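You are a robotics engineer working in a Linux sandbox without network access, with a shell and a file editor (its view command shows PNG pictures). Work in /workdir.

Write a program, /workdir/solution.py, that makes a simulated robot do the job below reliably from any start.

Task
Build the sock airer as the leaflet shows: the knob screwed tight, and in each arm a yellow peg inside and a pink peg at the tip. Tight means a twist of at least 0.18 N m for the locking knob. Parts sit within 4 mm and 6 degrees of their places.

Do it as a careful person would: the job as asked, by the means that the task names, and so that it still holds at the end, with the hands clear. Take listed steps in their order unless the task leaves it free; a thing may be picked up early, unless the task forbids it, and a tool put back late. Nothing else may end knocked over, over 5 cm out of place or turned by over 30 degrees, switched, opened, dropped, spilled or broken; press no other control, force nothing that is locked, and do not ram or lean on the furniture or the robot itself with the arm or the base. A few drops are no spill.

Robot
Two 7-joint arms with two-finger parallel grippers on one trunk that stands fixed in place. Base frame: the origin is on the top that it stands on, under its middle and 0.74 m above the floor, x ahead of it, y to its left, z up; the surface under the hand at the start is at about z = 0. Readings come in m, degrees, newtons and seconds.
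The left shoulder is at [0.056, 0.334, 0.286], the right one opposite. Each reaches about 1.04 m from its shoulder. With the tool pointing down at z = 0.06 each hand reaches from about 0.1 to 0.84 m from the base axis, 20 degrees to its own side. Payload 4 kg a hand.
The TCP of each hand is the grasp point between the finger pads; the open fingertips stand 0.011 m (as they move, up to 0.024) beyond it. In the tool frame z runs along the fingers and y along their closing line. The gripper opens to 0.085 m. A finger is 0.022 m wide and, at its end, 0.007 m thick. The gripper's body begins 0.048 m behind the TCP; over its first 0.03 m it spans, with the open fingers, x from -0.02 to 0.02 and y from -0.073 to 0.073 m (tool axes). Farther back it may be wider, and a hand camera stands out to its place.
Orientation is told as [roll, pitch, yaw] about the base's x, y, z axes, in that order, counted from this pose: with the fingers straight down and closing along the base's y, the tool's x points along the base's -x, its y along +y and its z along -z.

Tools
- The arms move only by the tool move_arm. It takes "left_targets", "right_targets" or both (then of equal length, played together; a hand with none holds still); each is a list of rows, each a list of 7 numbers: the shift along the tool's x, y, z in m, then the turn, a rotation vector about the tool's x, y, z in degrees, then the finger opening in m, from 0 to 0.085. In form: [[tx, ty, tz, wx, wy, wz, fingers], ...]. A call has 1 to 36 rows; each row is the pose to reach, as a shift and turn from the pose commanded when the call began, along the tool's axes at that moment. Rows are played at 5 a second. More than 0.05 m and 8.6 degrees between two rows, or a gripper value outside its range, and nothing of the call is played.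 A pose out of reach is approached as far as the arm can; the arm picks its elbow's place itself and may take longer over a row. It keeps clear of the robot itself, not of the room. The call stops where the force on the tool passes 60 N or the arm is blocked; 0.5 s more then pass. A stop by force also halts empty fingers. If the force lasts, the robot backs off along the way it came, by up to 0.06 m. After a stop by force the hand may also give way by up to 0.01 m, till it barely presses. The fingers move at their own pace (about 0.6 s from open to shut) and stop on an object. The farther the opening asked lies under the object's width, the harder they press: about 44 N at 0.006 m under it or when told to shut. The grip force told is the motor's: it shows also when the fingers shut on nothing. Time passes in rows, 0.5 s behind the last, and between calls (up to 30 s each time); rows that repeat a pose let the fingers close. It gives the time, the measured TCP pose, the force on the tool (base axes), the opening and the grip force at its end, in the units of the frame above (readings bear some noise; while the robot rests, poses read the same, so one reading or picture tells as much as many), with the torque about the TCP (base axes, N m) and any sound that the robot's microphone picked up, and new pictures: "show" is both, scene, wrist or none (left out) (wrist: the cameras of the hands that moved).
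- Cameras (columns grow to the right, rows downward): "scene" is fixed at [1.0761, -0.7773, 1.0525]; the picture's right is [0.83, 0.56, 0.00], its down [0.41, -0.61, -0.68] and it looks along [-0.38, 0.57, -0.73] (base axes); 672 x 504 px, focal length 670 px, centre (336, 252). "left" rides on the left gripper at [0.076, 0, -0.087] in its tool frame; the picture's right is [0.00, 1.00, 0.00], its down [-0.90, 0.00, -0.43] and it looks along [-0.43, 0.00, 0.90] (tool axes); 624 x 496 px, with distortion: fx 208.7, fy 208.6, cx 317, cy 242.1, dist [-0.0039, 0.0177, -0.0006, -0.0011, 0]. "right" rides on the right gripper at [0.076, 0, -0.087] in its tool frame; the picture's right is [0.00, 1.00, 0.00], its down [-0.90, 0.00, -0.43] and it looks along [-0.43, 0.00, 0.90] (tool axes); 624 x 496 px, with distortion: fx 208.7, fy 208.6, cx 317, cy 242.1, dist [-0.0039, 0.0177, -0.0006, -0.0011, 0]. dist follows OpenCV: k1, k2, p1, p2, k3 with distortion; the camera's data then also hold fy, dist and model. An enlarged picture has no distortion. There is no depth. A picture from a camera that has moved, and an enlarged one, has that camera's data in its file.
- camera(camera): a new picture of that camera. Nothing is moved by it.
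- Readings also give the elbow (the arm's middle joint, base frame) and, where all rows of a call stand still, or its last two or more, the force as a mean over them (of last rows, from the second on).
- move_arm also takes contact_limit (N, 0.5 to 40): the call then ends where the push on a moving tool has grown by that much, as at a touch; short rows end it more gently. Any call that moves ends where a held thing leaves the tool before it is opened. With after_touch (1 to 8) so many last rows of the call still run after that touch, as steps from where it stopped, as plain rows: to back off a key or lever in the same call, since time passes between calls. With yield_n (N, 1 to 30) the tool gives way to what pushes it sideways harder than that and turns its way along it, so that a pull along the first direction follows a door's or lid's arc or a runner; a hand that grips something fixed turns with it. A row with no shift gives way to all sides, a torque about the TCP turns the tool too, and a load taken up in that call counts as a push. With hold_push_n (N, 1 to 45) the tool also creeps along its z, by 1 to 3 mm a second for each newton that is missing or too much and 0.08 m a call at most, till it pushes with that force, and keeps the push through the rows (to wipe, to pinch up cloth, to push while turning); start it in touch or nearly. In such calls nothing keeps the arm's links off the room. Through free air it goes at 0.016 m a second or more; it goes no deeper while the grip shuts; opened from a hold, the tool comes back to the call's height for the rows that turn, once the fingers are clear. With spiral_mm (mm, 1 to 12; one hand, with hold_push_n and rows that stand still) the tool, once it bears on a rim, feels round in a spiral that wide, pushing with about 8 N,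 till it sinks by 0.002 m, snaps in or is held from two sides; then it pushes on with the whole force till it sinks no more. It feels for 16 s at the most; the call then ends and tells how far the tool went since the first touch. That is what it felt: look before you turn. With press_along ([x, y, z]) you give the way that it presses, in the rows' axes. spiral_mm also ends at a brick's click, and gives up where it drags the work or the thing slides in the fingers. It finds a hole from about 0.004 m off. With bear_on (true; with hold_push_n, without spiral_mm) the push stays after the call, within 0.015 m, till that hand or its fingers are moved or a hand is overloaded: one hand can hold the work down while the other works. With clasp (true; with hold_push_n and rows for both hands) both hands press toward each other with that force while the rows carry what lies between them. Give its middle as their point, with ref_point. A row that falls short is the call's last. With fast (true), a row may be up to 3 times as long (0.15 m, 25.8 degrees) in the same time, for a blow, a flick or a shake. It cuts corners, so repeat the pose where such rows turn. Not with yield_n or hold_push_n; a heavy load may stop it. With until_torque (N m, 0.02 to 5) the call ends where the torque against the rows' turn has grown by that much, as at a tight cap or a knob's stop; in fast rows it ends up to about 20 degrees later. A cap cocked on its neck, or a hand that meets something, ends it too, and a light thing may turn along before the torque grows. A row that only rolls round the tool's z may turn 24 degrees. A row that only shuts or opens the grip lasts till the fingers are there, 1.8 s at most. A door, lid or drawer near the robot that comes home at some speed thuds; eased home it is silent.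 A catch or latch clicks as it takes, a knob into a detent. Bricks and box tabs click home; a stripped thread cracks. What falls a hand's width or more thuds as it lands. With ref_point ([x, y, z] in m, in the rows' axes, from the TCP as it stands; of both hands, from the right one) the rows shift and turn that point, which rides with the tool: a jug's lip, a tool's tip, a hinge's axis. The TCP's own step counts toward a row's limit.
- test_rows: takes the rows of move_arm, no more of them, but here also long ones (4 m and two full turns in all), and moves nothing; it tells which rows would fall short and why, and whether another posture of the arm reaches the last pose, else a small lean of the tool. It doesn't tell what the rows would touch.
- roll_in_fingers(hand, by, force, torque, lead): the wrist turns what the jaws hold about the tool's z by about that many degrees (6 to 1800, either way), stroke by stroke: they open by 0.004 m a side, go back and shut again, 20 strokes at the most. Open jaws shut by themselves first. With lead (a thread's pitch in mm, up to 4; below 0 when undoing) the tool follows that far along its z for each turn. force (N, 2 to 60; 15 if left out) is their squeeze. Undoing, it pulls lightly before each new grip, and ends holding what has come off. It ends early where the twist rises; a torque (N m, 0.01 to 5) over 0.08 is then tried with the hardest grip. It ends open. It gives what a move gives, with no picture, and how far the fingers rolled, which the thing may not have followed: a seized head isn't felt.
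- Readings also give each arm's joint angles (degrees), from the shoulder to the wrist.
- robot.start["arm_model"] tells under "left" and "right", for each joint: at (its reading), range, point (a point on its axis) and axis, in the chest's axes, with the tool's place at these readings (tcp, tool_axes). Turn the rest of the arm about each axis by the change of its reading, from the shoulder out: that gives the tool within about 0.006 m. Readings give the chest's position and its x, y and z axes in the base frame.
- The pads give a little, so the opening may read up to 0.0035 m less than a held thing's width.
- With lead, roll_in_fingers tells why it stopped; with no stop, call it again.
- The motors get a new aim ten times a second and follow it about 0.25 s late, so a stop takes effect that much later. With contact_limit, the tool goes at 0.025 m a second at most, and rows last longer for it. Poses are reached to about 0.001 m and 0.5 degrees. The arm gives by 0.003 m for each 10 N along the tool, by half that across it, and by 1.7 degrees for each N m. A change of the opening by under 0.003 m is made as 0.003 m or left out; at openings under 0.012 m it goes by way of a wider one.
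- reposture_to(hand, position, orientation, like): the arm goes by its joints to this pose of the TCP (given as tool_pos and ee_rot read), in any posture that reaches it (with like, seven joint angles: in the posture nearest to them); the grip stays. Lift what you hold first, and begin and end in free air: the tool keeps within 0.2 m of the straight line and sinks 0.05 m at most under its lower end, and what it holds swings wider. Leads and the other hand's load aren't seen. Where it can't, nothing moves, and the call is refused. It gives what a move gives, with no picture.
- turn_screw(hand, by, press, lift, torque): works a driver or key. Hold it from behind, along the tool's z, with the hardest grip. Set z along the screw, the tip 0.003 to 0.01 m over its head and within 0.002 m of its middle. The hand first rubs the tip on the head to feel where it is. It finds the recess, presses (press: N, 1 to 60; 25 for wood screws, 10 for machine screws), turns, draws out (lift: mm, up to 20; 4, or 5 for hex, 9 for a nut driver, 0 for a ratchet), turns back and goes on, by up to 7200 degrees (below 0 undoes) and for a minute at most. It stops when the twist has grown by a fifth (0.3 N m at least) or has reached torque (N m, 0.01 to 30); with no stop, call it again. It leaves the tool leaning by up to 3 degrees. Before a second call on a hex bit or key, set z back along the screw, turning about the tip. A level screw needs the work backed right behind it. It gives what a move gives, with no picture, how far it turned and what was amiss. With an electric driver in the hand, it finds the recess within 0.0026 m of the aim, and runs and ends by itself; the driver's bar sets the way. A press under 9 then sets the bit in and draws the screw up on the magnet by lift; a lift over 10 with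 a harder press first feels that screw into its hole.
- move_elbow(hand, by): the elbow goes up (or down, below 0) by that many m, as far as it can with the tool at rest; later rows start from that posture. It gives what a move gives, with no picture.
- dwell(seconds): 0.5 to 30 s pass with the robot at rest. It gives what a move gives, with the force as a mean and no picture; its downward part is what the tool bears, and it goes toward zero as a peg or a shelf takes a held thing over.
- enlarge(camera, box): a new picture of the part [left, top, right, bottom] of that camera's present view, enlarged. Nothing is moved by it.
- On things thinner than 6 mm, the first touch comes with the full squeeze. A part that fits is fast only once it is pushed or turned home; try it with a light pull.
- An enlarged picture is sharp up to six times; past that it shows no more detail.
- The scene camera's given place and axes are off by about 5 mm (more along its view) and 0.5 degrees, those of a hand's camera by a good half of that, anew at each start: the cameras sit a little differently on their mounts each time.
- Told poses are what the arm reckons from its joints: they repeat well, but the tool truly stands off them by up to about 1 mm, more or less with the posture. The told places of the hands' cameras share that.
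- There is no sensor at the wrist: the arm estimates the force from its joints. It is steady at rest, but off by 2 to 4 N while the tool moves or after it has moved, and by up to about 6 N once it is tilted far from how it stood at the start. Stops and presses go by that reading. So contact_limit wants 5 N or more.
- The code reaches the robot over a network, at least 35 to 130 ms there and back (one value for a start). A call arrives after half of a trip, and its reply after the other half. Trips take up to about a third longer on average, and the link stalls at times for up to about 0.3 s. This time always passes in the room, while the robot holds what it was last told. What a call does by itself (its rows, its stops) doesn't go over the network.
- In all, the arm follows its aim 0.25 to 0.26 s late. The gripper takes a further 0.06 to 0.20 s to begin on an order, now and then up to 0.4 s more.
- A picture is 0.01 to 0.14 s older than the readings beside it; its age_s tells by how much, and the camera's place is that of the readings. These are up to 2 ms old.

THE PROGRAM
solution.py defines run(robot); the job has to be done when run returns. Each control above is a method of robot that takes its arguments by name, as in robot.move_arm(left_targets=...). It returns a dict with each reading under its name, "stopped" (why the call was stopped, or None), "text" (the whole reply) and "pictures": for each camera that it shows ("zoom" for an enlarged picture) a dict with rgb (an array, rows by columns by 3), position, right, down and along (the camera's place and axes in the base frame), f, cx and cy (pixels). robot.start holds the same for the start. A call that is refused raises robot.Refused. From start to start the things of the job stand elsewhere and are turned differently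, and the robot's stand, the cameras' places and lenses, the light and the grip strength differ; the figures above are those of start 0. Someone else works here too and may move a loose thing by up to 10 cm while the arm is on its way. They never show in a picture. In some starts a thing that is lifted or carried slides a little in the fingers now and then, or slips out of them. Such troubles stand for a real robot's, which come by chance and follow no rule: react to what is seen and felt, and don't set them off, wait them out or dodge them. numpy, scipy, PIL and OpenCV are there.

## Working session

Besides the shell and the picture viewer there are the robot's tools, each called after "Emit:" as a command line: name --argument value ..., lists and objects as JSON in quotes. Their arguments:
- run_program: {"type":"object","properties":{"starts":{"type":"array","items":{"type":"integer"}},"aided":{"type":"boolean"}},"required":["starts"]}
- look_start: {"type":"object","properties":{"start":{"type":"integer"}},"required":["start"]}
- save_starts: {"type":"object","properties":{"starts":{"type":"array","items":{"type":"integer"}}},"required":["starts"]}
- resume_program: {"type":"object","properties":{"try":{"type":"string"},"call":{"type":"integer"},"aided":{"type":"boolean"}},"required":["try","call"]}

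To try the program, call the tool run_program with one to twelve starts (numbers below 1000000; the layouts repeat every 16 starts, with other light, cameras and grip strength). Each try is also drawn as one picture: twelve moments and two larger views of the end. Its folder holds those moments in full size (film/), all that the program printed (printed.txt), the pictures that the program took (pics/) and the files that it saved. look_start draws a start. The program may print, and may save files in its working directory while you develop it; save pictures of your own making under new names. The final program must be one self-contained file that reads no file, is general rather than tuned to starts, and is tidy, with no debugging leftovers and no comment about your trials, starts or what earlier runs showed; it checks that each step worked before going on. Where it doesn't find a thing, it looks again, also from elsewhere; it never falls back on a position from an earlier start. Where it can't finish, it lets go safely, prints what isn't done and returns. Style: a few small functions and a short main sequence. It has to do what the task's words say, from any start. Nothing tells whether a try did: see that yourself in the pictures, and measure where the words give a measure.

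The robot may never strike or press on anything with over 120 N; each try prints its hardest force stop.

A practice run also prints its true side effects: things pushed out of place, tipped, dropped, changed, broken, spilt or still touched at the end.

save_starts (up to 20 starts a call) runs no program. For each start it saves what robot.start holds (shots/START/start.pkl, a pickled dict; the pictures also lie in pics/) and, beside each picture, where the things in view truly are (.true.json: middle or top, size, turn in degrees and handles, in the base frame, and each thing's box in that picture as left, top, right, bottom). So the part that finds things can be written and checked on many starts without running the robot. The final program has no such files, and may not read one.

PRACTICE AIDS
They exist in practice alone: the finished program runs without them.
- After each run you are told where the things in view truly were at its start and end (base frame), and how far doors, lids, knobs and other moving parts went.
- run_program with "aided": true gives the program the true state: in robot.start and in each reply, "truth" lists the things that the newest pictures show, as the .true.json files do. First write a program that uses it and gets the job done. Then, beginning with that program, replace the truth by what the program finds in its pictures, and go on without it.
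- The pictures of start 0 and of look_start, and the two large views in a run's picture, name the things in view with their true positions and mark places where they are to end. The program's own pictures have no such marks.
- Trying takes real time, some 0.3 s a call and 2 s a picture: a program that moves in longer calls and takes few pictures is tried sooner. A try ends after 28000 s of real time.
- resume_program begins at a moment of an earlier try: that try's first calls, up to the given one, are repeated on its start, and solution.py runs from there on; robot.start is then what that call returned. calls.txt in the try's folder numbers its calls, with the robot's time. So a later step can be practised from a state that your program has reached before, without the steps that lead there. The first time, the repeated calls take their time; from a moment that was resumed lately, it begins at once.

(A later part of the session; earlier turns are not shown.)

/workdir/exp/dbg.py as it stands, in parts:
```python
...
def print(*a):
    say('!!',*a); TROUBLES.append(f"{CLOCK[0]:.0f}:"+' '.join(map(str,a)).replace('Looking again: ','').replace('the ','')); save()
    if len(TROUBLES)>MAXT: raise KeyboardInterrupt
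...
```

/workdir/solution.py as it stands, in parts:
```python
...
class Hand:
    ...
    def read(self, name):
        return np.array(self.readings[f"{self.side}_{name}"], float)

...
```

```bash
cd /workdir && sed -n 1,520p solution.py
```

```text
"""Builds the sock airer: hub, six arms, locking knob, six yellow and six pink pegs.

Every thing is a solid model that is fitted to the edges in the hand cameras' pictures. A part is
gripped where there is room, passed to the other hand if it lies the wrong way up, measured against
its seat in one picture, pushed home and looked at again. Poses are 4 x 4 matrices in the base frame,
in metres; the models' dimensions are in millimetres.
"""
import contextlib
import itertools
from collections import namedtuple
from functools import cached_property, lru_cache

import cv2
import numpy as np
from scipy import ndimage
from scipy.spatial import ConvexHull
from scipy.spatial.transform import Rotation

MM = 0.001
X, Y, Z = np.eye(3)
DOWN = np.diag([-1.0, 1.0, -1.0])


# ---------------------------------------------------------------- rigid motions

def turn(axis, degrees):
    """Rotation matrix about an axis."""
    return cv2.Rodrigues(unit(axis) * np.radians(degrees))[0]


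def rotvec(R):
    return Rotation.from_matrix(R).as_rotvec()


def unit(v):
    v = np.asarray(v, float)
    return v / np.maximum(np.linalg.norm(v, axis=-1, keepdims=True), 1e-12)


def pose(position=(0, 0, 0), R=np.eye(3)):
    T = np.eye(4)
    T[:3, :3], T[:3, 3] = R, position
    return T


def upright(position, yaw=0.0):
    return pose(position, turn(Z, yaw))


def levelled(T, z):
    """The pose set upright at a height."""
    return upright((*T[:2, 3], z), yaw_of(T))


def pointing(position, z):
    """Some pose whose z axis has the given direction."""
    z = unit(z)
    y = unit(np.cross(z, X if abs(z[0]) < 0.9 else Y))
    return pose(position, np.c_[np.cross(y, z), y, z])


def inverse(T):
    return pose(-T[:3, :3].T @ T[:3, 3], T[:3, :3].T)


def apply(T, points):
    return np.asarray(points) @ T[:3, :3].T + T[:3, 3]


def shifted(T, by):
    """The pose moved by a vector of the base frame."""
    return pose(T[:3, 3] + by, T[:3, :3])


def swung(T, point, axis, degrees):
    """The pose turned about an axis through a point."""
    return pose(point, turn(axis, degrees)) @ shifted(T, -point)


def nudged(T, x):
    """The pose shifted by x[:3] and turned about its own origin by x[3:], in base axes."""
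    return pose(T[:3, 3] + x[:3], cv2.Rodrigues(np.array(x[3:], float))[0] @ T[:3, :3])


def difference(A, B):
    """The nudge that takes pose B to pose A."""
    return np.r_[A[:3, 3] - B[:3, 3], rotvec(A[:3, :3] @ B[:3, :3].T)]


def gap(A, B):
    """Distance in metres and angle in degrees between two poses."""
    x = difference(A, B)
    return np.linalg.norm(x[:3]), np.degrees(np.linalg.norm(x[3:]))


def yaw_of(T):
    return np.degrees(np.arctan2(T[1, 0], T[0, 0]))


def tilt_of(T):
    return np.degrees(np.arccos(np.clip(T[2, 2], -1, 1)))


# ---------------------------------------------------------------- solids

Edges = namedtuple("Edges", "points along n1 n2 sharp")


class Solid:
    """A union of convex pieces, each given by its corners in mm.

    Rims are the outlines of holes in flat faces, counter-clockwise as seen from outside.
    """

    def __init__(self, pieces, rims=(), step=2.0):
        self.hulls = [ConvexHull(np.asarray(piece) * MM) for piece in pieces]
        self.rims, self.step = [np.asarray(rim) * MM for rim in rims], step * MM
        planes = [np.unique(hull.equations.round(6), axis=0) for hull in self.hulls]
        self.planes = np.vstack(planes)
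        self.first_plane = np.cumsum([0] + [len(p) for p in planes[:-1]])
        self.corners = np.vstack([hull.points[hull.vertices] for hull in self.hulls])
        self.middle, self.half = (self.corners.min(axis=0) + self.corners.max(axis=0)) / 2, np.ptp(self.corners, axis=0) / 2
        self.radius = np.linalg.norm(self.corners - self.middle, axis=1).max()

    def distance(self, points):
        """Signed distance of points from the solid; outside it is a lower bound."""
        height = points @ self.planes[:, :3].T + self.planes[:, 3]
        return np.maximum.reduceat(height, self.first_plane, axis=1).min(axis=1)

    def nearest(self, points, limit):
        """The least distance of the points from the solid, up to a limit."""
        points = points[np.all(np.abs(points - self.middle) < self.half + max(limit, 0), axis=1)]
        return min(limit, self.distance(points).min()) if len(points) else limit

    def hides(self, points, eye, margin=0.0):
        """Whether the solid, grown by a margin, lies between each point and the eye, not counting the eye's own housing."""
        height = points @ self.planes[:, :3].T + self.planes[:, 3] - margin
        slope = (eye - points) @ self.planes[:, :3].T
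        slope[np.abs(slope) < 1e-12] = 1e-12
        crossing = -height / slope
        enter = np.maximum.reduceat(np.where(slope < 0, crossing, 0.0), self.first_plane, axis=1)
        leave = np.minimum.reduceat(np.where(slope > 0, crossing, 1.0), self.first_plane, axis=1)
        housing = 1 - 0.025 / np.linalg.norm(eye - points, axis=1, keepdims=True)
        return np.any(np.minimum(leave, housing) > np.maximum(enter, 0.0), axis=1)

    def _sample(self, lines):
        rows = []
        for a, b, n1, n2 in lines:
            count = int(np.ceil(np.linalg.norm(b - a) / self.step))
            rows += [np.r_[a + (b - a) * (k + 0.5) / count, (b - a) / count, n1, n2] for k in range(count)]
        return np.array(rows).reshape(-1, 4, 3)

    @cached_property
    def edges(self):
        """Points along the outer edges, each with its stretch of edge and the two faces' normals."""
        lines = []
        for hull in self.hulls:
            normals = hull.equations[:, :3]
            for i, k in np.ndindex(hull.neighbors.shape):
                j = hull.neighbors[i, k]
                if i < j and normals[i] @ normals[j] < 0.99999:
                    lines.append((*hull.points[np.delete(hull.simplices[i], k)], normals[i], normals[j]))
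        rows = self._sample(lines)
        points, _, n1, n2 = rows.transpose(1, 0, 2)
        free = np.minimum(self.distance(points + MM * (0.2 * n1 - 0.05 * n2)),
                          self.distance(points + MM * (0.2 * n2 - 0.05 * n1))) > 0
        sharp = np.sum(n1 * n2, axis=1)[free] < np.cos(np.radians(35))
        rims = self._sample((a, b, *[unit(np.cross(rim[1] - rim[0], rim[2] - rim[1]))] * 2)
                            for rim in self.rims for a, b in zip(rim, np.roll(rim, -1, axis=0)))
        return Edges(*np.vstack([rows[free], rims]).transpose(1, 0, 2), np.r_[sharp, np.ones(len(rims), bool)])

    @cached_property
    def skin(self):
        """Corners and edge points, thinned out: they stand for the solid in tests for room."""
        points = np.vstack([self.corners, self.edges.points])
        return points[np.sort(np.unique(np.round(points / self.step), axis=0, return_index=True)[1])]


def rect(x0, x1, half_y, z):
    return np.array([[x0, -half_y, z], [x1, -half_y, z], [x1, half_y, z], [x0, half_y, z]], float)


def box(x0, x1, y0, y1, z0, z1):
    return np.array([[x, y, z] for x in (x0, x1) for y in (y0, y1) for z in (z0, z1)], float)


def loft(*sections):
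    """Corners of a stack of rectangles (x0, x1, half_y, z)."""
    return np.vstack([rect(*section) for section in sections])


def lathe(*profile, sides=24):
    """Corners of a stack of regular polygons (radius, z); a hexagon's radius goes to its flats."""
    angle = (np.arange(sides) + 0.5) * 2 * np.pi / sides
    scale = 1 / np.cos(np.pi / 6) if sides == 6 else 1.0
    return np.vstack([np.c_[scale * r * np.cos(angle), scale * r * np.sin(angle), np.full(sides, z)]
                      for r, z in profile])


def rounded(corners, radius):
    """Corners of a box with rounded edges."""
    octant = [[np.cos(a) * np.cos(e), np.sin(a) * np.cos(e), np.sin(e)]
              for e in np.radians([0, 30, 60]) for a in np.radians([0, 30, 60, 90])] + [Z]
    outward = np.sign(corners - corners.mean(axis=0))
    return np.vstack([c + radius * s * (np.array(octant) - 1) for c, s in zip(corners, outward)])


def sixfold(corners):
    return [corners @ turn(Z, 60 * k).T for k in range(6)]


def tray(half_x, half_y):
    """Floor and four walls."""
    return [box(-half_x + 3, half_x - 3, -half_y + 3, half_y - 3, 0, 4)] + [
        piece * flip for flip in (1, [-1, -1, 1])
        for piece in (box(half_x - 5, half_x, -half_y, half_y, 3, 14), box(-half_x, half_x, half_y - 5, half_y, 3, 14))]


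# ---------------------------------------------------------------- the things

COLLAR_TOP, STUD_TOP, HUB_HEIGHT, BAR_HEIGHT, SOCKET_RADIUS = 104.6, 154.4, 26.0, 10.0, 22.75
INNER_HOLE, OUTER_HOLE = 49.9, 91.8
SLOTS = [(x, y) for x in (-5, 40, 85) for y in (-66, -22, 22, 66)]
HOLDER_TOP = 38.0

STAND_PIECES = [lathe((78, 0), (79.4, 0.8), (80, 2.4), (80, 8.4), (79.4, 9.8), (78, 10.4), (9, 16.4), sides=48),
                lathe((9, 12), (9, 102)), lathe((15, 100.6), (15, COLLAR_TOP)),
                lathe((7.5, 104.4), (7.5, 127.8), (5.5, 130.4), sides=6), lathe((4, 129), (4, 152.4), (3, STUD_TOP))]
STAND, HEXAGON, STUD = Solid(STAND_PIECES), Solid(STAND_PIECES[3:4], step=1), Solid(STAND_PIECES[4:], step=1)
HUB = Solid([lathe((15.25, 0), (15.25, HUB_HEIGHT), sides=6)] + sixfold(box(12, 30.75, -8, 8, 0, HUB_HEIGHT)),
            [lathe((7.8, HUB_HEIGHT), sides=6), lathe((7.8, 0), sides=6)[::-1]]
            + sixfold(rect(SOCKET_RADIUS - 6.5, SOCKET_RADIUS + 6.5, 6.5, HUB_HEIGHT)))
ARM_PIECES = [[[x, side * y, z] for x, y in ((-6, 7), (36, 9.5), (101.8, 9.5), (106.8, 5)) for side in (-1, 1) for z in (0, BAR_HEIGHT)],
              loft((-5, 5, 5, 1), (-5, 5, 5, -18), (-3.55, 3.55, 3.55, -21))]
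ARM = Solid(ARM_PIECES, [rect(x - 7.1, x + 7.1, 4.6, z)[::way] for x in (INNER_HOLE, OUTER_HOLE)
                         for z, way in ((BAR_HEIGHT, 1), (0, -1))])
BAR, TENON = Solid(ARM_PIECES[:1]), Solid(ARM_PIECES[1:], step=1.5)
OTHER_FACE = pose(Z * BAR_HEIGHT * MM, turn(X, 180))
KNOB = Solid([lathe((27, 0), (27, 4), sides=48), lathe((16.5, 1), (16.5, 22), (12, 26), sides=32)])
PEG = Solid([rounded(box(-10.5, 10.5, -6, 6, 0, 15), 2),
             loft((-6.5, 6.5, 4, 1), (-6.5, 6.5, 4, -24), (-3.55, 3.55, 2.75, -33))], step=1.5)
PEG_TRAY = Solid(tray(137.5, 112.5) + [box(-26, 106, -90, 90, 30, HOLDER_TOP)]
                 + [box(-26, 106, y - 2, y + 2, 3, 31) for y in (-88, 88)],
                 [rect(x - 4.6, x + 4.6, 7.1, HOLDER_TOP) + [0, y, 0] for x, y in SLOTS], step=6)
ARM_TRAY = Solid(tray(147.5, 97.5) + [box(-130, 130, y - 4, y + 4, 3, 28) for y in (-30, 50)], step=6)
LEAFLET = Solid([loft((-195, 2, 210, 0), (-160, -150, 210, 265))], step=10)
COLUMN = Solid([lathe((52, -40), (52, 326), sides=10)], step=20)
UPPER_ARM = Solid([lathe((66, -40), (66, 200), sides=10), lathe((66, 150), (92, 250), (92, 461), sides=10)], step=20)
FOREARM = Solid([lathe((60, -40), (60, 354), sides=10)], step=20)


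def fingertip(opening):
    """How far the fingertips stand beyond the TCP, in mm, at an opening in mm."""
    return 24 - 57.15 + np.sqrt(57.15 ** 2 - (opening / 2 - 5.85) ** 2)


@lru_cache(maxsize=None)
def gripper(opening):
    """The hand in its tool frame at an opening in whole mm: fingers, palm, cameras and wrist."""
    tip, y = fingertip(opening), opening / 2
    finger = [box(-11, 11, y, y + 6.5, tip - 37.5, tip),
              np.vstack([box(-7.5, 7.5, y + 6, y + 11, tip - 38, tip - 6), box(-7.5, 7.5, y + 6, y + 13.5, tip - 38, tip - 11)]),
              np.vstack([box(-14, 14, y, y + 16, tip - 38, tip - 36), box(-14, 14, y, y + 31, tip - 52, tip - 46)]),
              np.vstack([box(-14, 14, y + 18, y + 31, tip - 52, tip - 48), box(-14, 14, 45, 68, -95, -70)]),
              np.vstack([box(-18, 18, y, y + 14, tip - 48, tip - 44), box(-20, 20, 6, 20, -88, -70)])]
    body = [loft((-18, 18, 18, -49), (-20, 20, 42, -80), (-20, 20, 42, -100)),
            lathe((34, -98), (40, -108), (40, -290), sides=10), box(-53, -28, -15, 15, -120, -83),
            box(36, 82, -46, 46, -160, -136), loft((72, 97, 13, -104), (36, 75, 13, -128), (84, 88, 13, -92))]
    return Solid(finger + [piece * [1, -1, 1] for piece in finger] + body, step=5)


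class Body:
    """A thing in the room: its solid, its pose and, where it has a telling one, its colour."""

    def __init__(self, solid, T, colour=None):
        self.solid, self.T, self.colour = solid, T, colour

    @property
    def middle(self):
        return apply(self.T, self.solid.middle)

    @property
    def bottom(self):
        return apply(self.T, self.solid.corners)[:, 2].min()

    def at(self, T):
        return Body(self.solid, T, self.colour)


def separation(body, others, limit):
    """The least distance from a body to the others, up to a limit."""
    least, local = limit, inverse(body.T)
    for other in others:
        D = local @ other.T
        outside = np.maximum(np.abs(apply(D, other.solid.middle) - body.solid.middle) - body.solid.half, 0)
        if np.linalg.norm(outside) < other.solid.radius + limit:
            least = body.solid.nearest(apply(D, other.solid.skin), least)
            least = other.solid.nearest(apply(inverse(D), body.solid.skin), least)
    return least


def clearance(body, others, limit):
    """The least distance from a body to the others and to the table, up to a limit."""
    return separation(body, others, min(limit, body.bottom))


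# ---------------------------------------------------------------- pictures and model fitting

def ramp(value, low, high):
    return np.clip((value - low) / (high - low), 0, 1)


class View:
    """A picture without distortion or colour cast, its camera's pose, and the hands that stood in the way.

    Edges are taken from its image, and hues from its colours, in which blown-out light stays white.
    """

    def __init__(self, picture, mount, white, hands):
        axes = Rotation.from_matrix(np.c_[picture["right"], picture["down"], picture["along"]]).as_matrix()
        self.told = pose(picture["position"], axes)
        self.T, self.hands = self.told @ mount, list(hands)
        self.f, self.centre = picture["f"], np.array([picture["cx"], picture["cy"]]) - 0.5
        rgb = picture["rgb"]
        self.raw, self.image, self.colours = (cv2.GaussianBlur(layer.astype(np.float32), (0, 0), 0.8)
                                              for layer in (rgb, rgb / white, np.minimum(rgb / white, 255 / white.max())))
        self.glare = (rgb.min(axis=2) > 222).astype(np.float32)
        self.size = np.array(self.image.shape[1::-1])
        self.tints, self.patch_lists, self.ridge_maps = {}, {}, {}

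    @property
    def eye(self):
        return self.T[:3, 3]

    def project(self, points):
        p = apply(inverse(self.T), points)
        return self.f * p[..., :2] / np.maximum(p[..., 2:], 1e-3) + self.centre

    def shows(self, uv, border=4):
        return np.all((uv > border) & (uv < self.size - 1 - border), axis=-1)

    def pixels_per_mm(self, point):
        return self.f * MM / np.linalg.norm(point - self.eye)

    def rays(self, uv):
        uv = np.asarray(uv, float)
        return unit(np.concatenate([(uv - self.centre) / self.f, np.ones_like(uv[..., :1])], axis=-1) @ self.T[:3, :3].T)

    def ground(self, uv, z):
        """Where the pixels' rays come down to a height."""
        rays = self.rays(uv)
        return self.eye + rays * (z - self.eye[2]) / np.minimum(rays[..., 2:], -0.05)

    def cover(self, bodies, margin):
        """A coarse mask of the pixels whose view of the table the bodies block."""
        uv = np.stack(np.meshgrid(*(np.arange(0, length, 4) + 1.5 for length in self.size)), axis=2)
        mask = hidden(self.ground(uv, 0.0).reshape(-1, 3), self.eye, bodies, margin).reshape(uv.shape[:2])
        return np.kron(mask, np.ones((4, 4), bool))[:self.size[1], :self.size[0]]

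    @cached_property
    def tone(self):
        """A picture in which the green table is dark, grey things lighter and white ones lightest."""
        r, g = np.log(self.colours[..., 0] + 12), np.log(self.colours[..., 1] + 12)
        return r + 1.5 * np.minimum(r - g, 0.1)

    def ridges(self, slack):
        """At half size and for twelve directions: how surely an edge runs that way within slack pixels."""
        if slack not in self.ridge_maps:
            small = cv2.pyrDown(self.image)
            gx, gy = (cv2.Sobel(small, -1, *order) / (8 * (small.mean(axis=2, keepdims=True) + 40)) for order in ((1, 0), (0, 1)))
            whole = np.sum(gx ** 2 + gy ** 2, axis=2) + 1e-9
            across = [np.sum((gx * np.cos(a) - gy * np.sin(a)) ** 2, axis=2) for a in np.radians(np.arange(0, 180, 15))]
            sure = [ramp(part / whole, 0.8, 0.93) * whole / (whole + 0.05 ** 2) for part in across]
            self.ridge_maps[slack] = np.array([cv2.GaussianBlur(cv2.dilate(layer, np.ones((3, 3)), iterations=slack // 2),
                                                                (0, 0), 0.5 + slack / 3) for layer in sure])
        return self.ridge_maps[slack]

    def tint(self, colour):
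        """For each pixel, from 0 to 1, how surely it has that colour."""
        if colour not in self.tints:
            light, (red, green, blue) = self.colours.max(axis=2), np.moveaxis(self.raw, 2, 0)
            r, g, b = np.moveaxis(self.colours, 2, 0) / (light + 12)
            tint = {"yellow": lambda: ramp(np.minimum(g, 2 * r - g) - b + 0.08 * ramp(light, 140, 210), 0.24, 0.31),
                    "pink": lambda: np.maximum(ramp(np.minimum(2 * (r - g), r + b - 2 * g), 0.11, 0.17),
                                               ramp(np.minimum(red, blue) - green, 5, 12) * (red > 245)),
                    "blue": lambda: ramp(b - np.maximum(r, g), 0.1, 0.22)}[colour]().astype(np.float32)
            glare = self.colours.min(axis=2) > 205
            self.tints[colour] = np.where(glare, cv2.morphologyEx(tint, cv2.MORPH_CLOSE, np.ones((9, 9))), tint)
        return self.tints[colour]

    def mask(self, colour):
        """The pixels that surely have a colour, with thin lines across it closed."""
        sure = cv2.blur(self.tint(colour), (2, 2))
        return cv2.morphologyEx(sure, cv2.MORPH_CLOSE, np.ones((1 + 2 * round(0.002 * self.f),) * 2)) > 0.75

    def patches(self, colour):
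        """Far points along the rays of some pixels of a colour, and for each the number of its patch."""
        if colour not in self.patch_lists:
            labels = ndimage.label(self.mask(colour))[0][::5, ::5]
            self.patch_lists[colour] = self.eye + self.rays(5 * np.argwhere(labels)[:, ::-1]), labels[labels > 0]
        return self.patch_lists[colour]


def sample(image, uv):
    uv = uv.astype(np.float32)
    return cv2.remap(image, uv[..., 0], uv[..., 1], cv2.INTER_LINEAR, borderMode=cv2.BORDER_REPLICATE)


def hidden(points, eye, bodies, margin=0.5 * MM):
    """Whether any of the bodies lies between each point and the eye."""
    result = np.zeros(len(points), bool)
    rays = points - eye
    for body in bodies:
        along = np.clip((rays @ (body.middle - eye)) / np.sum(rays * rays, axis=1), 0, 1)
        near = np.linalg.norm(eye + along[:, None] * rays - body.middle, axis=1) < body.solid.radius + margin
        near &= ~result
        if near.any():
            local = inverse(body.T)
            result[near] = body.solid.hides(apply(local, points[near]), apply(local, eye), margin)
    return result


def coverage(body, view, others):
    """The share that a body explains of the patches of its colour that it touches, apart from its like and the hands."""
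    if not body.colour:
        return 1.0
    points, numbers = view.patches(body.colour)
    inside = hidden(points, view.eye, [body], 0.8 * MM)
    rest = points[np.isin(numbers, numbers[inside]) & ~inside]
    stray = ~hidden(rest, view.eye, [*view.hands, *(other for other in others if other.colour == body.colour)], 2 * MM)
    return inside.sum() / max(inside.sum() + stray.sum(), 1)


def visible_edges(body, view, others):
    """The body's edge points that the view should show, and which of them are on an outline."""
    edges, eye = body.solid.edges, apply(inverse(body.T), view.eye)
    sight = unit(eye - edges.points)
    face1, face2 = np.sum(sight * edges.n1, axis=1), np.sum(sight * edges.n2, axis=1)
    outline = face1 * face2 < 0
    i = np.flatnonzero(outline | (edges.sharp & (np.minimum(face1, face2) > 0.08)))
    i = i[view.shows(view.project(apply(body.T, edges.points[i])))]
    i = i[~body.solid.hides(edges.points[i], eye, -0.03 * MM)]
    i = i[~hidden(apply(body.T, edges.points[i]), view.eye, [*others, *view.hands])]
    return i, outline[i]


Match = namedtuple("Match", "slope offset weight found length normal washed")


def match_edges(body, view, visible, sigma):
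    """Looks across each visible edge point for the picture's edge, some sigma pixels to either side.

    Gives the pixels that the point moves for a nudge of the body, the pixels that it should move,
    a weight, how well an edge was found there (0 to 1), the pixels of edge that it stands for, its normal
    and whether it lies amid glare.
    """
    (i, outline), edges, R = visible, body.solid.edges, body.T[:3, :3]
    points = apply(body.T, edges.points[i])
    uv = view.project(points)
    tangent = view.project(points + edges.along[i] @ R.T) - uv
    length, tangent = np.linalg.norm(tangent, axis=1), unit(tangent)
    normal = tangent[:, ::-1] * [-1, 1]
    local = apply(inverse(view.T), points)
    slope = np.c_[normal, -np.sum(normal * local[:, :2], axis=1) / local[:, 2]] @ view.T[:3, :3].T
    slope *= view.f / local[:, 2:]
    outward = np.where(np.sum(slope * ((edges.n1 + edges.n2)[i] @ R.T), axis=1) < 0, -1, 1)[:, None]
    normal, slope = normal * outward, slope * outward

    steps = np.arange(-int(2.5 * sigma + 4), int(2.5 * sigma + 4) + 1)
    line = uv[:, None] + steps[:, None] * normal[:, None]
    profile = sum(sample(view.image, line + k * tangent[:, None]) for k in (-1.5, 0, 1.5)) / 3
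    gradient = np.linalg.norm(profile[:, 2:] - profile[:, :-2], axis=2) / 2
    before, here, after = gradient[:, :-2], gradient[:, 1:-1], gradient[:, 2:]
    peak = (here >= before) & (here > after)
    offset = steps[2:-2] + peak * 0.5 * (before - after) / np.minimum(before - 2 * here + after, -1e-6)
    contrast = (here / (profile[:, 2:-2].mean(axis=2) + 40)) ** 2
    found, glare = contrast / (contrast + 0.025 ** 2), sample(view.glare, line)
    washed = glare[:, np.abs(steps) <= 4].min(axis=1)
    if body.colour:
        tint = sample(view.tint(body.colour), line)
        inner, outer, maybe = tint[:, :-4], tint[:, 4:], np.maximum(0.1 + 0.9 * tint, 0.6 * glare)
        found = np.where(outline[:, None], np.maximum(found * maybe[:, :-4] * (1 - 0.4 * outer), inner - outer),
                         found * np.maximum(maybe[:, :-4], maybe[:, 4:]))
        length *= 1 - 0.8 * washed
    found = found * peak * np.exp(-0.5 * (offset / sigma) ** 2)
    best = np.arange(len(i)), found.argmax(axis=1)
    length = np.minimum(length, 20) * np.where(outline, 1.0, 0.6)
    return Match(np.c_[slope, np.cross(points - body.T[:3, 3], slope)], offset[best],
                 found[best] * length / (8 * sigma ** 2), found[best], length, normal, washed)


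def robust_step(slope, offset, weight, sigma, stiffness, pull):
    """The nudge that best explains the edge offsets, against a spring that pulls to the prior pose."""
    x = np.zeros(slope.shape[1])
    for k in range(3):
        w = weight / (1 + ((offset - slope @ x) / (sigma * (1.5, 0.8, 0.5)[k])) ** 2)
        x = np.linalg.solve(slope.T @ (slope * w[:, None]) + stiffness, slope.T @ (w * offset) + stiffness @ pull)
    return x


def spring(mm, degrees, axes=np.eye(3)):
    """Stiffness of a prior on a pose, from its spread along and about the given axes."""
    spread = np.r_[np.broadcast_to(mm, 3) * MM, np.radians(np.broadcast_to(degrees, 3))]
    both = np.kron(np.eye(2), axes)
    return both @ np.diag(spread ** -2.0) @ both.T


def search_widths(first, last):
    count = int(np.ceil(np.log(first / last) / np.log(1.6)))
    return [first, *np.geomspace(first, last, count + 1), last]


class Fit(namedtuple("Fit", "T score seen weakest covered washed", defaults=(0, 0, 0, 1, 0))):
    """A pose and what speaks for it.

    Score is the share of the visible edges found there, and weakest that share in the worst direction.
    Seen is the length of edge in view, in mm. Covered is the share of the colour there that is explained,
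    and washed the share of the edges that is lost in glare.
    """
```

```bash
cd /workdir && cat > tmp/unused.py <<'E'
import ast,re,builtins
s=open('/workdir/solution.py').read()
t=ast.parse(s)
defs=set()
for n in ast.walk(t):
    if isinstance(n,(ast.FunctionDef,ast.ClassDef)): defs.add(n.name)
for n in t.body:
    if isinstance(n,ast.Assign):
        for x in ast.walk(n):
            if isinstance(x,ast.Name) and isinstance(x.ctx,ast.Store): defs.add(x.id)
    if isinstance(n,(ast.Import,ast.ImportFrom)):
        for a in n.names: defs.add(a.asname or a.name)
for d in sorted(defs):
    if len(re.findall(r'\b'+re.escape(d)+r'\b',s))<2: print('unused',d)
# undefined globals
import symtable
def walk(tab):
    for sym in tab.get_symbols():
        if sym.is_global() and sym.is_referenced() and sym.get_name() not in G and not hasattr(builtins,sym.get_name()): print('undefined',sym.get_name(),tab.get_name())
    for c in tab.get_children(): walk(c)
top=symtable.symtable(s,'s','exec')
G={x.get_name() for x in top.get_symbols() if x.is_assigned() or x.is_imported() or x.is_namespace()}
walk(top)
# unused locals / args
for f in ast.walk(t):
    if isinstance(f,ast.FunctionDef):
        names=[x for x in ast.walk(f) if isinstance(x,ast.Name)]
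        st={x.id for x in names if isinstance(x.ctx,ast.Store)}|{a.arg for a in f.args.args}
        ld={x.id for x in names if isinstance(x.ctx,ast.Load)}
        u=st-ld-{'_','self'}
        if u: print('local',f.name,u)
E
python3 tmp/unused.py; sed -n 1500,2260p solution.py | head -420
```

```text
FARTHEST_STRAY = 0.2
TRAYS = {"arm tray": [ARMS], "peg tray": [HUBS, KNOBS, YELLOW_PEGS, PINK_PEGS]}


def credible(body, found):
    return found.score > (0.42 if body.solid is PEG else 0.55) and found.seen > 35


class Room:
    """The hands, and the things on the table as they were last seen."""

    def __init__(self, robot):
        readings = dict(robot.start)
        self.hands = left, right = Hand(robot, readings, "left"), Hand(robot, readings, "right")
        left.other, right.other, self.busy = right, left, left
        self.fixtures, self.loose, self.seats = {}, [], []
        self.leads, self.failed_grips, self.surveys, self.stale = [], [], 0, True

    @property
    def stand(self):
        return self.fixtures["stand"]

    @property
    def things(self):
        return [*self.fixtures.values(), *self.loose, *self.seated(*KINDS)]

    def outside(self, points):
        """How far points lie beyond the stretch of the table that the fixtures span; below 0 they are within it."""
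        border = ConvexHull(np.vstack([apply(body.T, body.solid.corners)[:, :2] for body in self.fixtures.values()])).equations
        return (np.asarray(points)[..., :2] @ border[:, :2].T + border[:, 2]).max(axis=-1)

    def besides(self, *bodies):
        return [thing for thing in self.things if thing not in bodies]

    def obstacles(self, hand, part):
        """What a hand has to keep clear of while it handles a part."""
        return [*self.besides(part), *hand.other.parked_bodies, hand.column]

    def lying(self, kind):
        return [part for part in self.loose if part.kind is kind]

    def seated(self, *kinds):
        return [seat.part for seat in self.seats_for(*kinds) if seat.part]

    @contextlib.contextmanager
    def trying(self, grip):
        """Notes a grip as failed if the steps toward it run into trouble."""
        try:
            yield
        except Trouble:
            self.failed_grips.append(grip)
            raise

    def doubted(self, part):
        return sum(np.linalg.norm(T[:3, 3] - part.middle) < 0.03 for T in self.failed_grips) > 1

    def unseen(self, kind):
        """How many parts of a kind are neither on the airer nor known to lie somewhere."""
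        return kind.count - len(self.seated(kind)) - sum(not self.doubted(part) for part in self.lying(kind))

    def seats_for(self, *kinds):
        return [seat for seat in self.seats if seat.kind in kinds]

    def unfinished(self, kind):
        return kind.count - sum(seat.home for seat in self.seats_for(kind))

    def free_seats(self, kind):
        return [seat for seat in self.seats_for(kind) if not seat.part]

    def add_seats(self, kind):
        """Notes the seats that the parts fitted so far offer to a kind."""
        if kind is HUBS or kind is KNOBS:
            self.seats.append(Seat(kind, self.stand, (0, 0, COLLAR_TOP + (HUB_HEIGHT + BAR_HEIGHT) * (kind is KNOBS))))
        elif kind is ARMS:
            self.seats += [Seat(kind, *self.seated(HUBS), (SOCKET_RADIUS, 0, HUB_HEIGHT), 60 * k) for k in range(6)]
        else:
            hole = INNER_HOLE if kind is YELLOW_PEGS else OUTER_HOLE
            self.seats += [Seat(kind, arm, (hole, 0, BAR_HEIGHT)) for arm in self.seated(ARMS)]

    def move(self, body, T):
        """Gives a body of the airer a new place and heading; what sits on it goes along."""
        T = levelled(T, body.T[2, 3])
        for seat in self.seats:
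            if seat.holder is body and seat.part:
                self.move(seat.part, T @ inverse(body.T) @ seat.part.T)
        body.T = T

    def go(self, hand, T, opening=None, onward=()):
        """Takes one hand to a pose, with the other out of its way."""
        hand.other.park(self.things)
        self.busy = hand
        hand.travel(T, self.things, opening, onward)

    def view_from(self, point, distance, choice=0, **options):
        """Brings a camera near a point, from another side for each choice, and gives its hand."""
        def handiness(hand):
            return bool(hand.held), abs(np.linalg.norm(hand.kinematics.shoulder - point) - 0.5)

        for hand in sorted(self.hands, key=handiness):
            vantages = list(itertools.islice(hand.vantages(point, distance, self.things, **options), 3 * choice + 1))
            if vantages:
                self.go(hand, vantages[-1], OPEN)
                return hand
        raise Trouble("no camera gets there")


def find_fixtures(room):
    """Looks over the whole table with both hands for the leaflet, the stand and the trays."""
    views, found = [], {}
    for stops in (((0, 0), (35, 0), (35, 25)), ((-30, 0), (15, 25), (55, 0))):
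        for hand, stop in itertools.product(room.hands, stops):
            room.go(hand, hand.lookout(*stop))
            views.append(hand.look())
        chart, found = Chart(views, (), 0.008, (0.45, 0), (0.48, 0.76), 0.004, 3), {}
        for name, fixture in FIXTURES.items():
            best = find_fixture(fixture, chart, views, [*found.values(), *room.seated(*KINDS)])
            if best.score > 0.35:
                found[name] = Body(fixture.solid, levelled(best.T, 0))
        if len(found) == len(FIXTURES):
            break
    moved = {name: body for name, body in found.items()
             if name not in room.fixtures or gap(body.T, room.fixtures[name].T)[0] > 0.008}
    if "stand" in room.fixtures and ("stand" in moved or room.seated(ARMS)):
        room.move(room.stand, pose(moved.pop("stand", room.stand).T[:3, 3], room.stand.T[:3, :3]))
        look_down(room)
    room.fixtures.update(moved)
    if "stand" not in room.fixtures:
        raise Trouble("the stand is not to be seen")


def look_down(room):
    """Looks at the airer from above and notes where its stand is and how far its hub has turned; gives the view."""
    def evidence(yaw):
        return sum(found.evidence for part in room.seated(HUBS, ARMS)
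                   for found in slide(part.at(swung(part.T, room.stand.T[:3, 3], Z, yaw)), view, (), 2.5))

    top = apply(room.stand.T, Z * 0.14)
    view = room.view_from(top, 0.25).look(top, 0.135)
    room.move(room.stand, refit(room.stand, view, room.seated(*KINDS), standing(5, 0.1), 8).T)
    for hub in room.seated(HUBS):
        room.move(hub, hub.T @ upright((0, 0, 0), max(sorted(range(-30, 30), key=abs), key=evidence)))
    return view


def measure_hexagon(room, views):
    """Turns the bare stand as its hexagon shows in the views."""
    T = room.stand.T
    starts = [T @ upright((0, 0, 0), yaw) for yaw in range(-30, 30, 10)]
    found = best_fit(Body(HEXAGON, T), starts, views, [Body(STUD, T), *room.loose], standing(1, 10), 1.0)
    if found.score > 0.5:
        room.move(room.stand, upright(T[:3, 3], yaw_of(found.T)))


def white_of(stand, views):
    """The colour that the stand's white foot has in the views, of brightness one."""
    points = apply(stand.T, lathe((35, 14), (50, 13), (65, 11)) * MM)
    colours = np.vstack([sample(view.colours, view.project(points)[None])[0][
        view.shows(view.project(points)) & ~hidden(points, view.eye, view.hands, 0.005)] for view in views])
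    colours = colours[(colours.max(axis=1) < 245) & (np.ptp(colours, axis=1) < 0.25 * colours.max(axis=1))]
    return np.median(colours / colours.mean(axis=1, keepdims=True), axis=0) if len(colours) > 10 else np.ones(3)


def calibrate_camera(room, hand):
    """Measures the stand from three sides, and with it how the hand's camera sits and how it tints."""
    point, views, sides = apply(room.stand.T, Z * 0.125), [], []
    for apart in (0, 100, 100, 50, 50):
        vantages = (T for T in hand.vantages(point, 0.2, room.things) if all(gap(T, B)[1] > apart for B in sides))
        if len(sides) < 3 and (T := next(vantages, None)) is not None:
            room.go(hand, T)
            sides.append(T)
            views.append(hand.look(point, 0.06))
    if not views:
        raise Trouble("no camera gets to the stand")
    mount, T = calibrate(room.stand, views, spring((10, 10, 0.2), 0.05))
    if fit(room.stand.at(T), views, (), standing(0.1, 0.1), 0.4).score < 0.55:
        raise Trouble("the stand is not where it was")
    room.move(room.stand, T)
    hand.mount, hand.white, hand.calibrated = mount, white_of(room.stand, views), True
    measure_hexagon(room, views)


def explore(room, point, kinds, choice):
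    """Looks at the table round a point, from amid the fixtures, and notes the parts of these kinds that are not yet known."""
    point = (point + unit(room.stand.middle - point) * max(room.outside(point), 0)) * [1, 1, 0]
    hand = room.view_from(point, 0.36, choice)
    wide = hand.look()
    for tray in (room.fixtures[name] for name in TRAYS if name in room.fixtures):
        if np.linalg.norm(tray.middle - point) < 0.15:
            found = refit(tray, hand.look(tray.middle, 0.16), room.besides(tray), standing(5, 2), 8)
            tray.T = levelled(found.T, 0) if found.score > 0.35 else tray.T
    for kind in kinds:
        known = [body for body in room.things if body.solid is LEAFLET or getattr(body, "kind", None) is kind]
        for rough in sightings(kind, wide, known, point) if room.unseen(kind) > 0 else ():
            if room.unseen(kind) > 0 and room.outside(rough[:3, 3]) < FARTHEST_STRAY:
                found = identify(kind, hand.look(rough[:3, 3], kind.solid.radius + 0.018), rough, room.things)
                part = Part(kind, found.T)
                if credible(part, found) and (kind.colour or found.score > 0.62 and found.seen > 200):
                    room.loose.append(part)


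def get_bearings(room):
    """Finds the fixtures, and at first also how the cameras sit."""
    room.stale = True
    find_fixtures(room)
    for hand in room.hands[::-1]:
        if not hand.calibrated:
            calibrate_camera(room, hand)


def survey(room, kind):
    """Finds the loose parts anew: in the trays, where they were last seen and, till one of a kind is found, all over."""
    leads, room.leads = room.leads + [(part.middle, part.kind) for part in room.loose], []
    room.loose, choice, room.surveys, room.stale = [], room.surveys % 3, room.surveys + 1, False
    grid = room.stand.T[:3, 3] + 0.22 * np.array(list(itertools.product(range(-3, 4), range(-3, 4), [0])))
    last = next((point for point, other in leads if other is kind), room.stand.middle)
    grid = sorted([last * [1, 1, 0], *grid[room.outside(grid) < 0.05]], key=lambda point: np.linalg.norm(point - last))
    places = [(room.fixtures[name].middle, kinds, False) for name, kinds in TRAYS.items() if name in room.fixtures]
    places += [(point * [1, 1, 0], [other], False) for point, other in leads] + [(point, [kind], True) for point in grid]
    visited = []
    for point, kinds, afield in places:
        kinds = [other for other in kinds if room.unseen(other) > 0
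                 and not any(other in seen and np.linalg.norm(point - there) < 0.1 for there, seen in visited)]
        if kinds and not (afield and room.unseen(kind) < room.unfinished(kind)):
            visited.append((point, kinds))
            with contextlib.suppress(Trouble):
                explore(room, point, kinds, choice)


def measure_loose(room, hand, part):
    """Looks at a lying part from close by, unless the airer hides it from there."""
    view, others = hand.look(part.middle, part.solid.radius + 0.018), room.besides(part)
    if fit(part, [view], others, spring(0.1, 0.1), 0.2).seen < 45:
        return
    found = identify(part.kind, view, upright(part.middle, yaw_of(part.T)), others, part.T)
    if not credible(part, found):
        raise Trouble(f"the {part.kind.name} is not where it was")
    part.T = found.T


def held_fit(part, tool, opening, view, others):
    """Fits a part in the fingers: as it was held or, where the view speaks against that, slid and swung between the pads."""
    R, pads = tool[:3, :3], apply(tool, Z * (fingertip(opening) - 6) * MM)
    found = refit(part, view, others, spring((2, 1.5, 2), (1.5, 3, 1.5), R), 4)
    explained = (found.score > 0.55 or found.washed > 0.25) if part.colour else found.score > 0.7
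    if explained and found.covered > 0.9:
        return found
    groups = [[swung(part.T, pads, R[:, 1], way * angle) for way in (1, -1) for angle in range(6, 97, 6)]]
    if part.kind is ARMS:
        groups[0] += [swung(part.T, part.middle, part.T[:3, 0], angle) for angle in (-28, 28)]
        groups += [[swung(part.T @ pose(X * way * distance * MM), pads, R[:, 1], angle)
                    for distance in range(14, 47, 8) for angle in range(-24, 25, 6)] for way in (1, -1)]
    moved = max((refit(part, view, others, spring((3, 1.5, 3), 3, R), 10, poses) for poses in groups), key=lambda other: other.evidence)
    far = gap(moved.T, found.T)[0] > 0.015
    return moved if moved.evidence > found.evidence + 4 and (part.colour or not far or moved.score > 0.65) else found


def measure_held(room, hand, looking=None):
    """Looks how the part sits in a hand's fingers, with that hand's camera or another's; tells whether it is seen there."""
    part = hand.held
    view = (looking or hand).look(part.middle, part.solid.radius + 0.015)
    found = held_fit(part, hand.T, hand.opening, view, room.besides(part))
    found = right_way_up(found, view, room.besides(part)) if part.kind is ARMS else found
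    seen = found.score > (0.45 if part.colour else 0.55) and found.covered > 0.8
    if seen:
        part.T = found.T
        hand.take(part)
    return seen


def swivels(body):
    """Other poses that an arm can take in its socket."""
    return [body.T @ upright((0, 0, 0), angle) for angle in (-7.5, -5, -2.5, 2.5, 5, 7.5) if body.solid is ARM]


def measure_seat(room, hand, seat):
    """Looks at the body that offers a seat, or at the stand for a hidden hub; tells whether it is about where it should be."""
    on_stand = seat.holder is room.stand
    view = hand.look(seat.T[:3, 3] + Z * seat.kind.entry * on_stand, 0.035 if on_stand else 0.05)
    for body in [seat.holder] + [room.stand] * (seat.kind is ARMS):
        stiffness = spring((2, 2, 0.7), (0.5, 0.5, 0.1 if body is room.stand else 2))
        found = refit(body, view, room.besides(body), stiffness, 6, swivels(body))
        if credible(body, found):
            point = apply(inverse(body.T), seat.T[:3, 3])
            T = upright(apply(found.T, point), yaw_of(found.T)) @ pose(-point)
            room.move(room.stand, shifted(room.stand.T, T[:3, 3] - body.T[:3, 3]))
            room.move(body, T)
            if seat.kind is HUBS and not seat.part:
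                measure_hexagon(room, [view])
            return True
    return False


def seated_fit(part, home, view, others):
    """Fits a part that stands in its seat, at home or higher."""
    fits = []
    for height in np.arange(0, part.kind.entry, 0.008):
        start = shifted(home, Z * height)
        fits.append(refit(part.at(start), view, others, spring(4, (1.5, 2, 4), home[:3, :3]), 8, swivels(part.at(start))))
        if fits[-1].score > 0.75 and fits[-1].covered > 0.95:
            break
    return max(fits, key=lambda found: found.evidence)


def inspect(room, seat, hand=None):
    """Looks how a part sits in its seat, if need be from other sides, and notes whether it is home.

    The seat counts as empty only once the part has been missed there twice running.
    """
    part, seat.home = seat.part, False
    for choice in range(3):
        hand = hand if hand and not choice else room.view_from(seat.T[:3, 3], 0.2, choice, pitches=(-25, -40))
        if choice:
            measure_seat(room, hand, seat)
        home = seat.T @ seat.offset(part.T).spin
        found = seated_fit(part, home, hand.look(part.middle, part.solid.radius + 0.015), room.besides(part))
        offset = seat.offset(found.T)
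        if credible(part, found) and found.covered > 0.85 and offset.aside < 0.01 and offset.above > -0.005:
            seat.home, seat.missed = seat.tight and offset.above < seat.slack and offset.angle < 10, False
            part.T = levelled(found.T, home[2, 3]) if seat.home else found.T
            return hand
    if seat.missed:
        room.leads.append((part.middle, part.kind))
        seat.part, seat.drives = None, 0
    seat.missed = not seat.missed
    raise Trouble(f"the {part.kind.name} is not seen in its seat")


def review(room):
    """Looks down on the airer, notes how its hub and arms stand and inspects every part that is not plainly there."""
    view, doubtful = look_down(room), []
    for seat in room.seats:
        if seat.part and seat.kind is not HUBS:
            found = refit(seat.part, view, room.besides(seat.part), spring((3, 3, 1), (1, 3, 3)), 6, swivels(seat.part))
            if not credible(seat.part, found):
                doubtful.append(seat)
            elif seat.kind is ARMS:
                room.move(seat.part, found.T)
            else:
                seat.part.T = levelled(found.T, seat.part.T[2, 3])
    for seat in doubtful:
        inspect(room, seat)
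    hub, = room.seated(HUBS)
    hub.T = hub.T @ upright((0, 0, 0), np.median([seat.swing for seat in room.seats_for(ARMS)]))


# ---------------------------------------------------------------- handling parts

CLEAR_HEIGHT, MOUTH, LEAD_IN = 0.178, 2.5 * MM, 5.5 * MM
GIVE = 0.7 * MM  # of the robot, for each newton
ARM_HINGE, ARM_STIFFNESS, MOST_SAG = 8 * MM, 0.11, 4.5  # a clamped arm sags about a point: N m a degree, degrees
KNOB_PITCH, KNOB_TORQUE = 1.25, 0.28
HUB_PLAY, ARM_PLAY = 6, 6  # degrees to either side, on the hexagon and in a socket
HUB_LEAD = 2  # degrees that the hub is set ahead, since the knob drags it along
AROUND_ARM = 48  # the opening in mm


def grip(hand, T, width):
    """Closes in on a grip from just behind it and shuts the fingers; backs off if they don't get the part."""
    opening = hand.asked
    hand.trim(back(T, 0.025))
    if not hand.line(T, contact_limit=8) or gap(hand.T, T)[0] < 0.002:
        hand.trim(T)
        hand.fingers(0)
        if abs(hand.opening - width) <= 4:
            return
        hand.fingers(opening)
    hand.line(back(hand.T, HOVER))
    raise Trouble("the fingers did not get the part")


def let_go(hand, opening):
    hand.held = None
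    hand.fingers(opening)
    hand.line(back(hand.T, HOVER))


def pick_up(room, kind):
    """Lifts the part of a kind that is best to get, after a close look; one that needs a better grip goes onto the table."""
    planner = Planner(room, kind)
    plan = planner.pickup(room.lying(kind))
    for looks in range(4):
        if plan is None:
            raise Trouble(f"there is no room to grip the {kind.name}")
        hand, part, T = plan.hand, plan.part, plan.part.T @ plan.grasp.T
        distance, angle = gap(back(T, HOVER), hand.T)
        if looks and distance < 0.015 and angle < 12:
            break
        with room.trying(T):
            room.go(hand, back(T, HOVER), plan.opening, [T, *plan.away])
            if looks < 3:
                measure_loose(room, hand, part)
                plan = planner.pickup([part], stay=hand)
    hand.asked, (*way, away) = min(plan.opening, OPEN), plan.away
    with room.trying(T):
        grip(hand, T, plan.grasp.width)
        hand.take(part)
        if hand.play(through([T, *way]), contact_limit=12):
            hand.line(T)
            let_go(hand, plan.opening)
            raise Trouble(f"the {kind.name} does not come free")
    hand.line(away)
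    if not plan.onward:
        put_down(room, hand)


def pass_over(room, giver, plan):
    """Hands the held part to the other hand, high over the table."""
    part, taker = giver.held, giver.other
    room.go(giver, plan.place @ inverse(giver.hold))
    seen = measure_held(room, giver)
    T = part.T @ plan.grasp.T
    taker.travel(back(T, HOVER), room.things, plan.opening, [T])
    if not measure_held(room, giver, taker) and not seen:
        raise Trouble(f"the {part.kind.name} is not seen well in the fingers")
    distance, angle = gap(part.T @ plan.grasp.T, T)
    if distance > 0.015 or angle > 15:
        raise Trouble(f"the {part.kind.name} has moved in the fingers")
    grip(taker, part.T @ plan.grasp.T, plan.grasp.width)
    taker.take(part)
    let_go(giver, plan.release)
```

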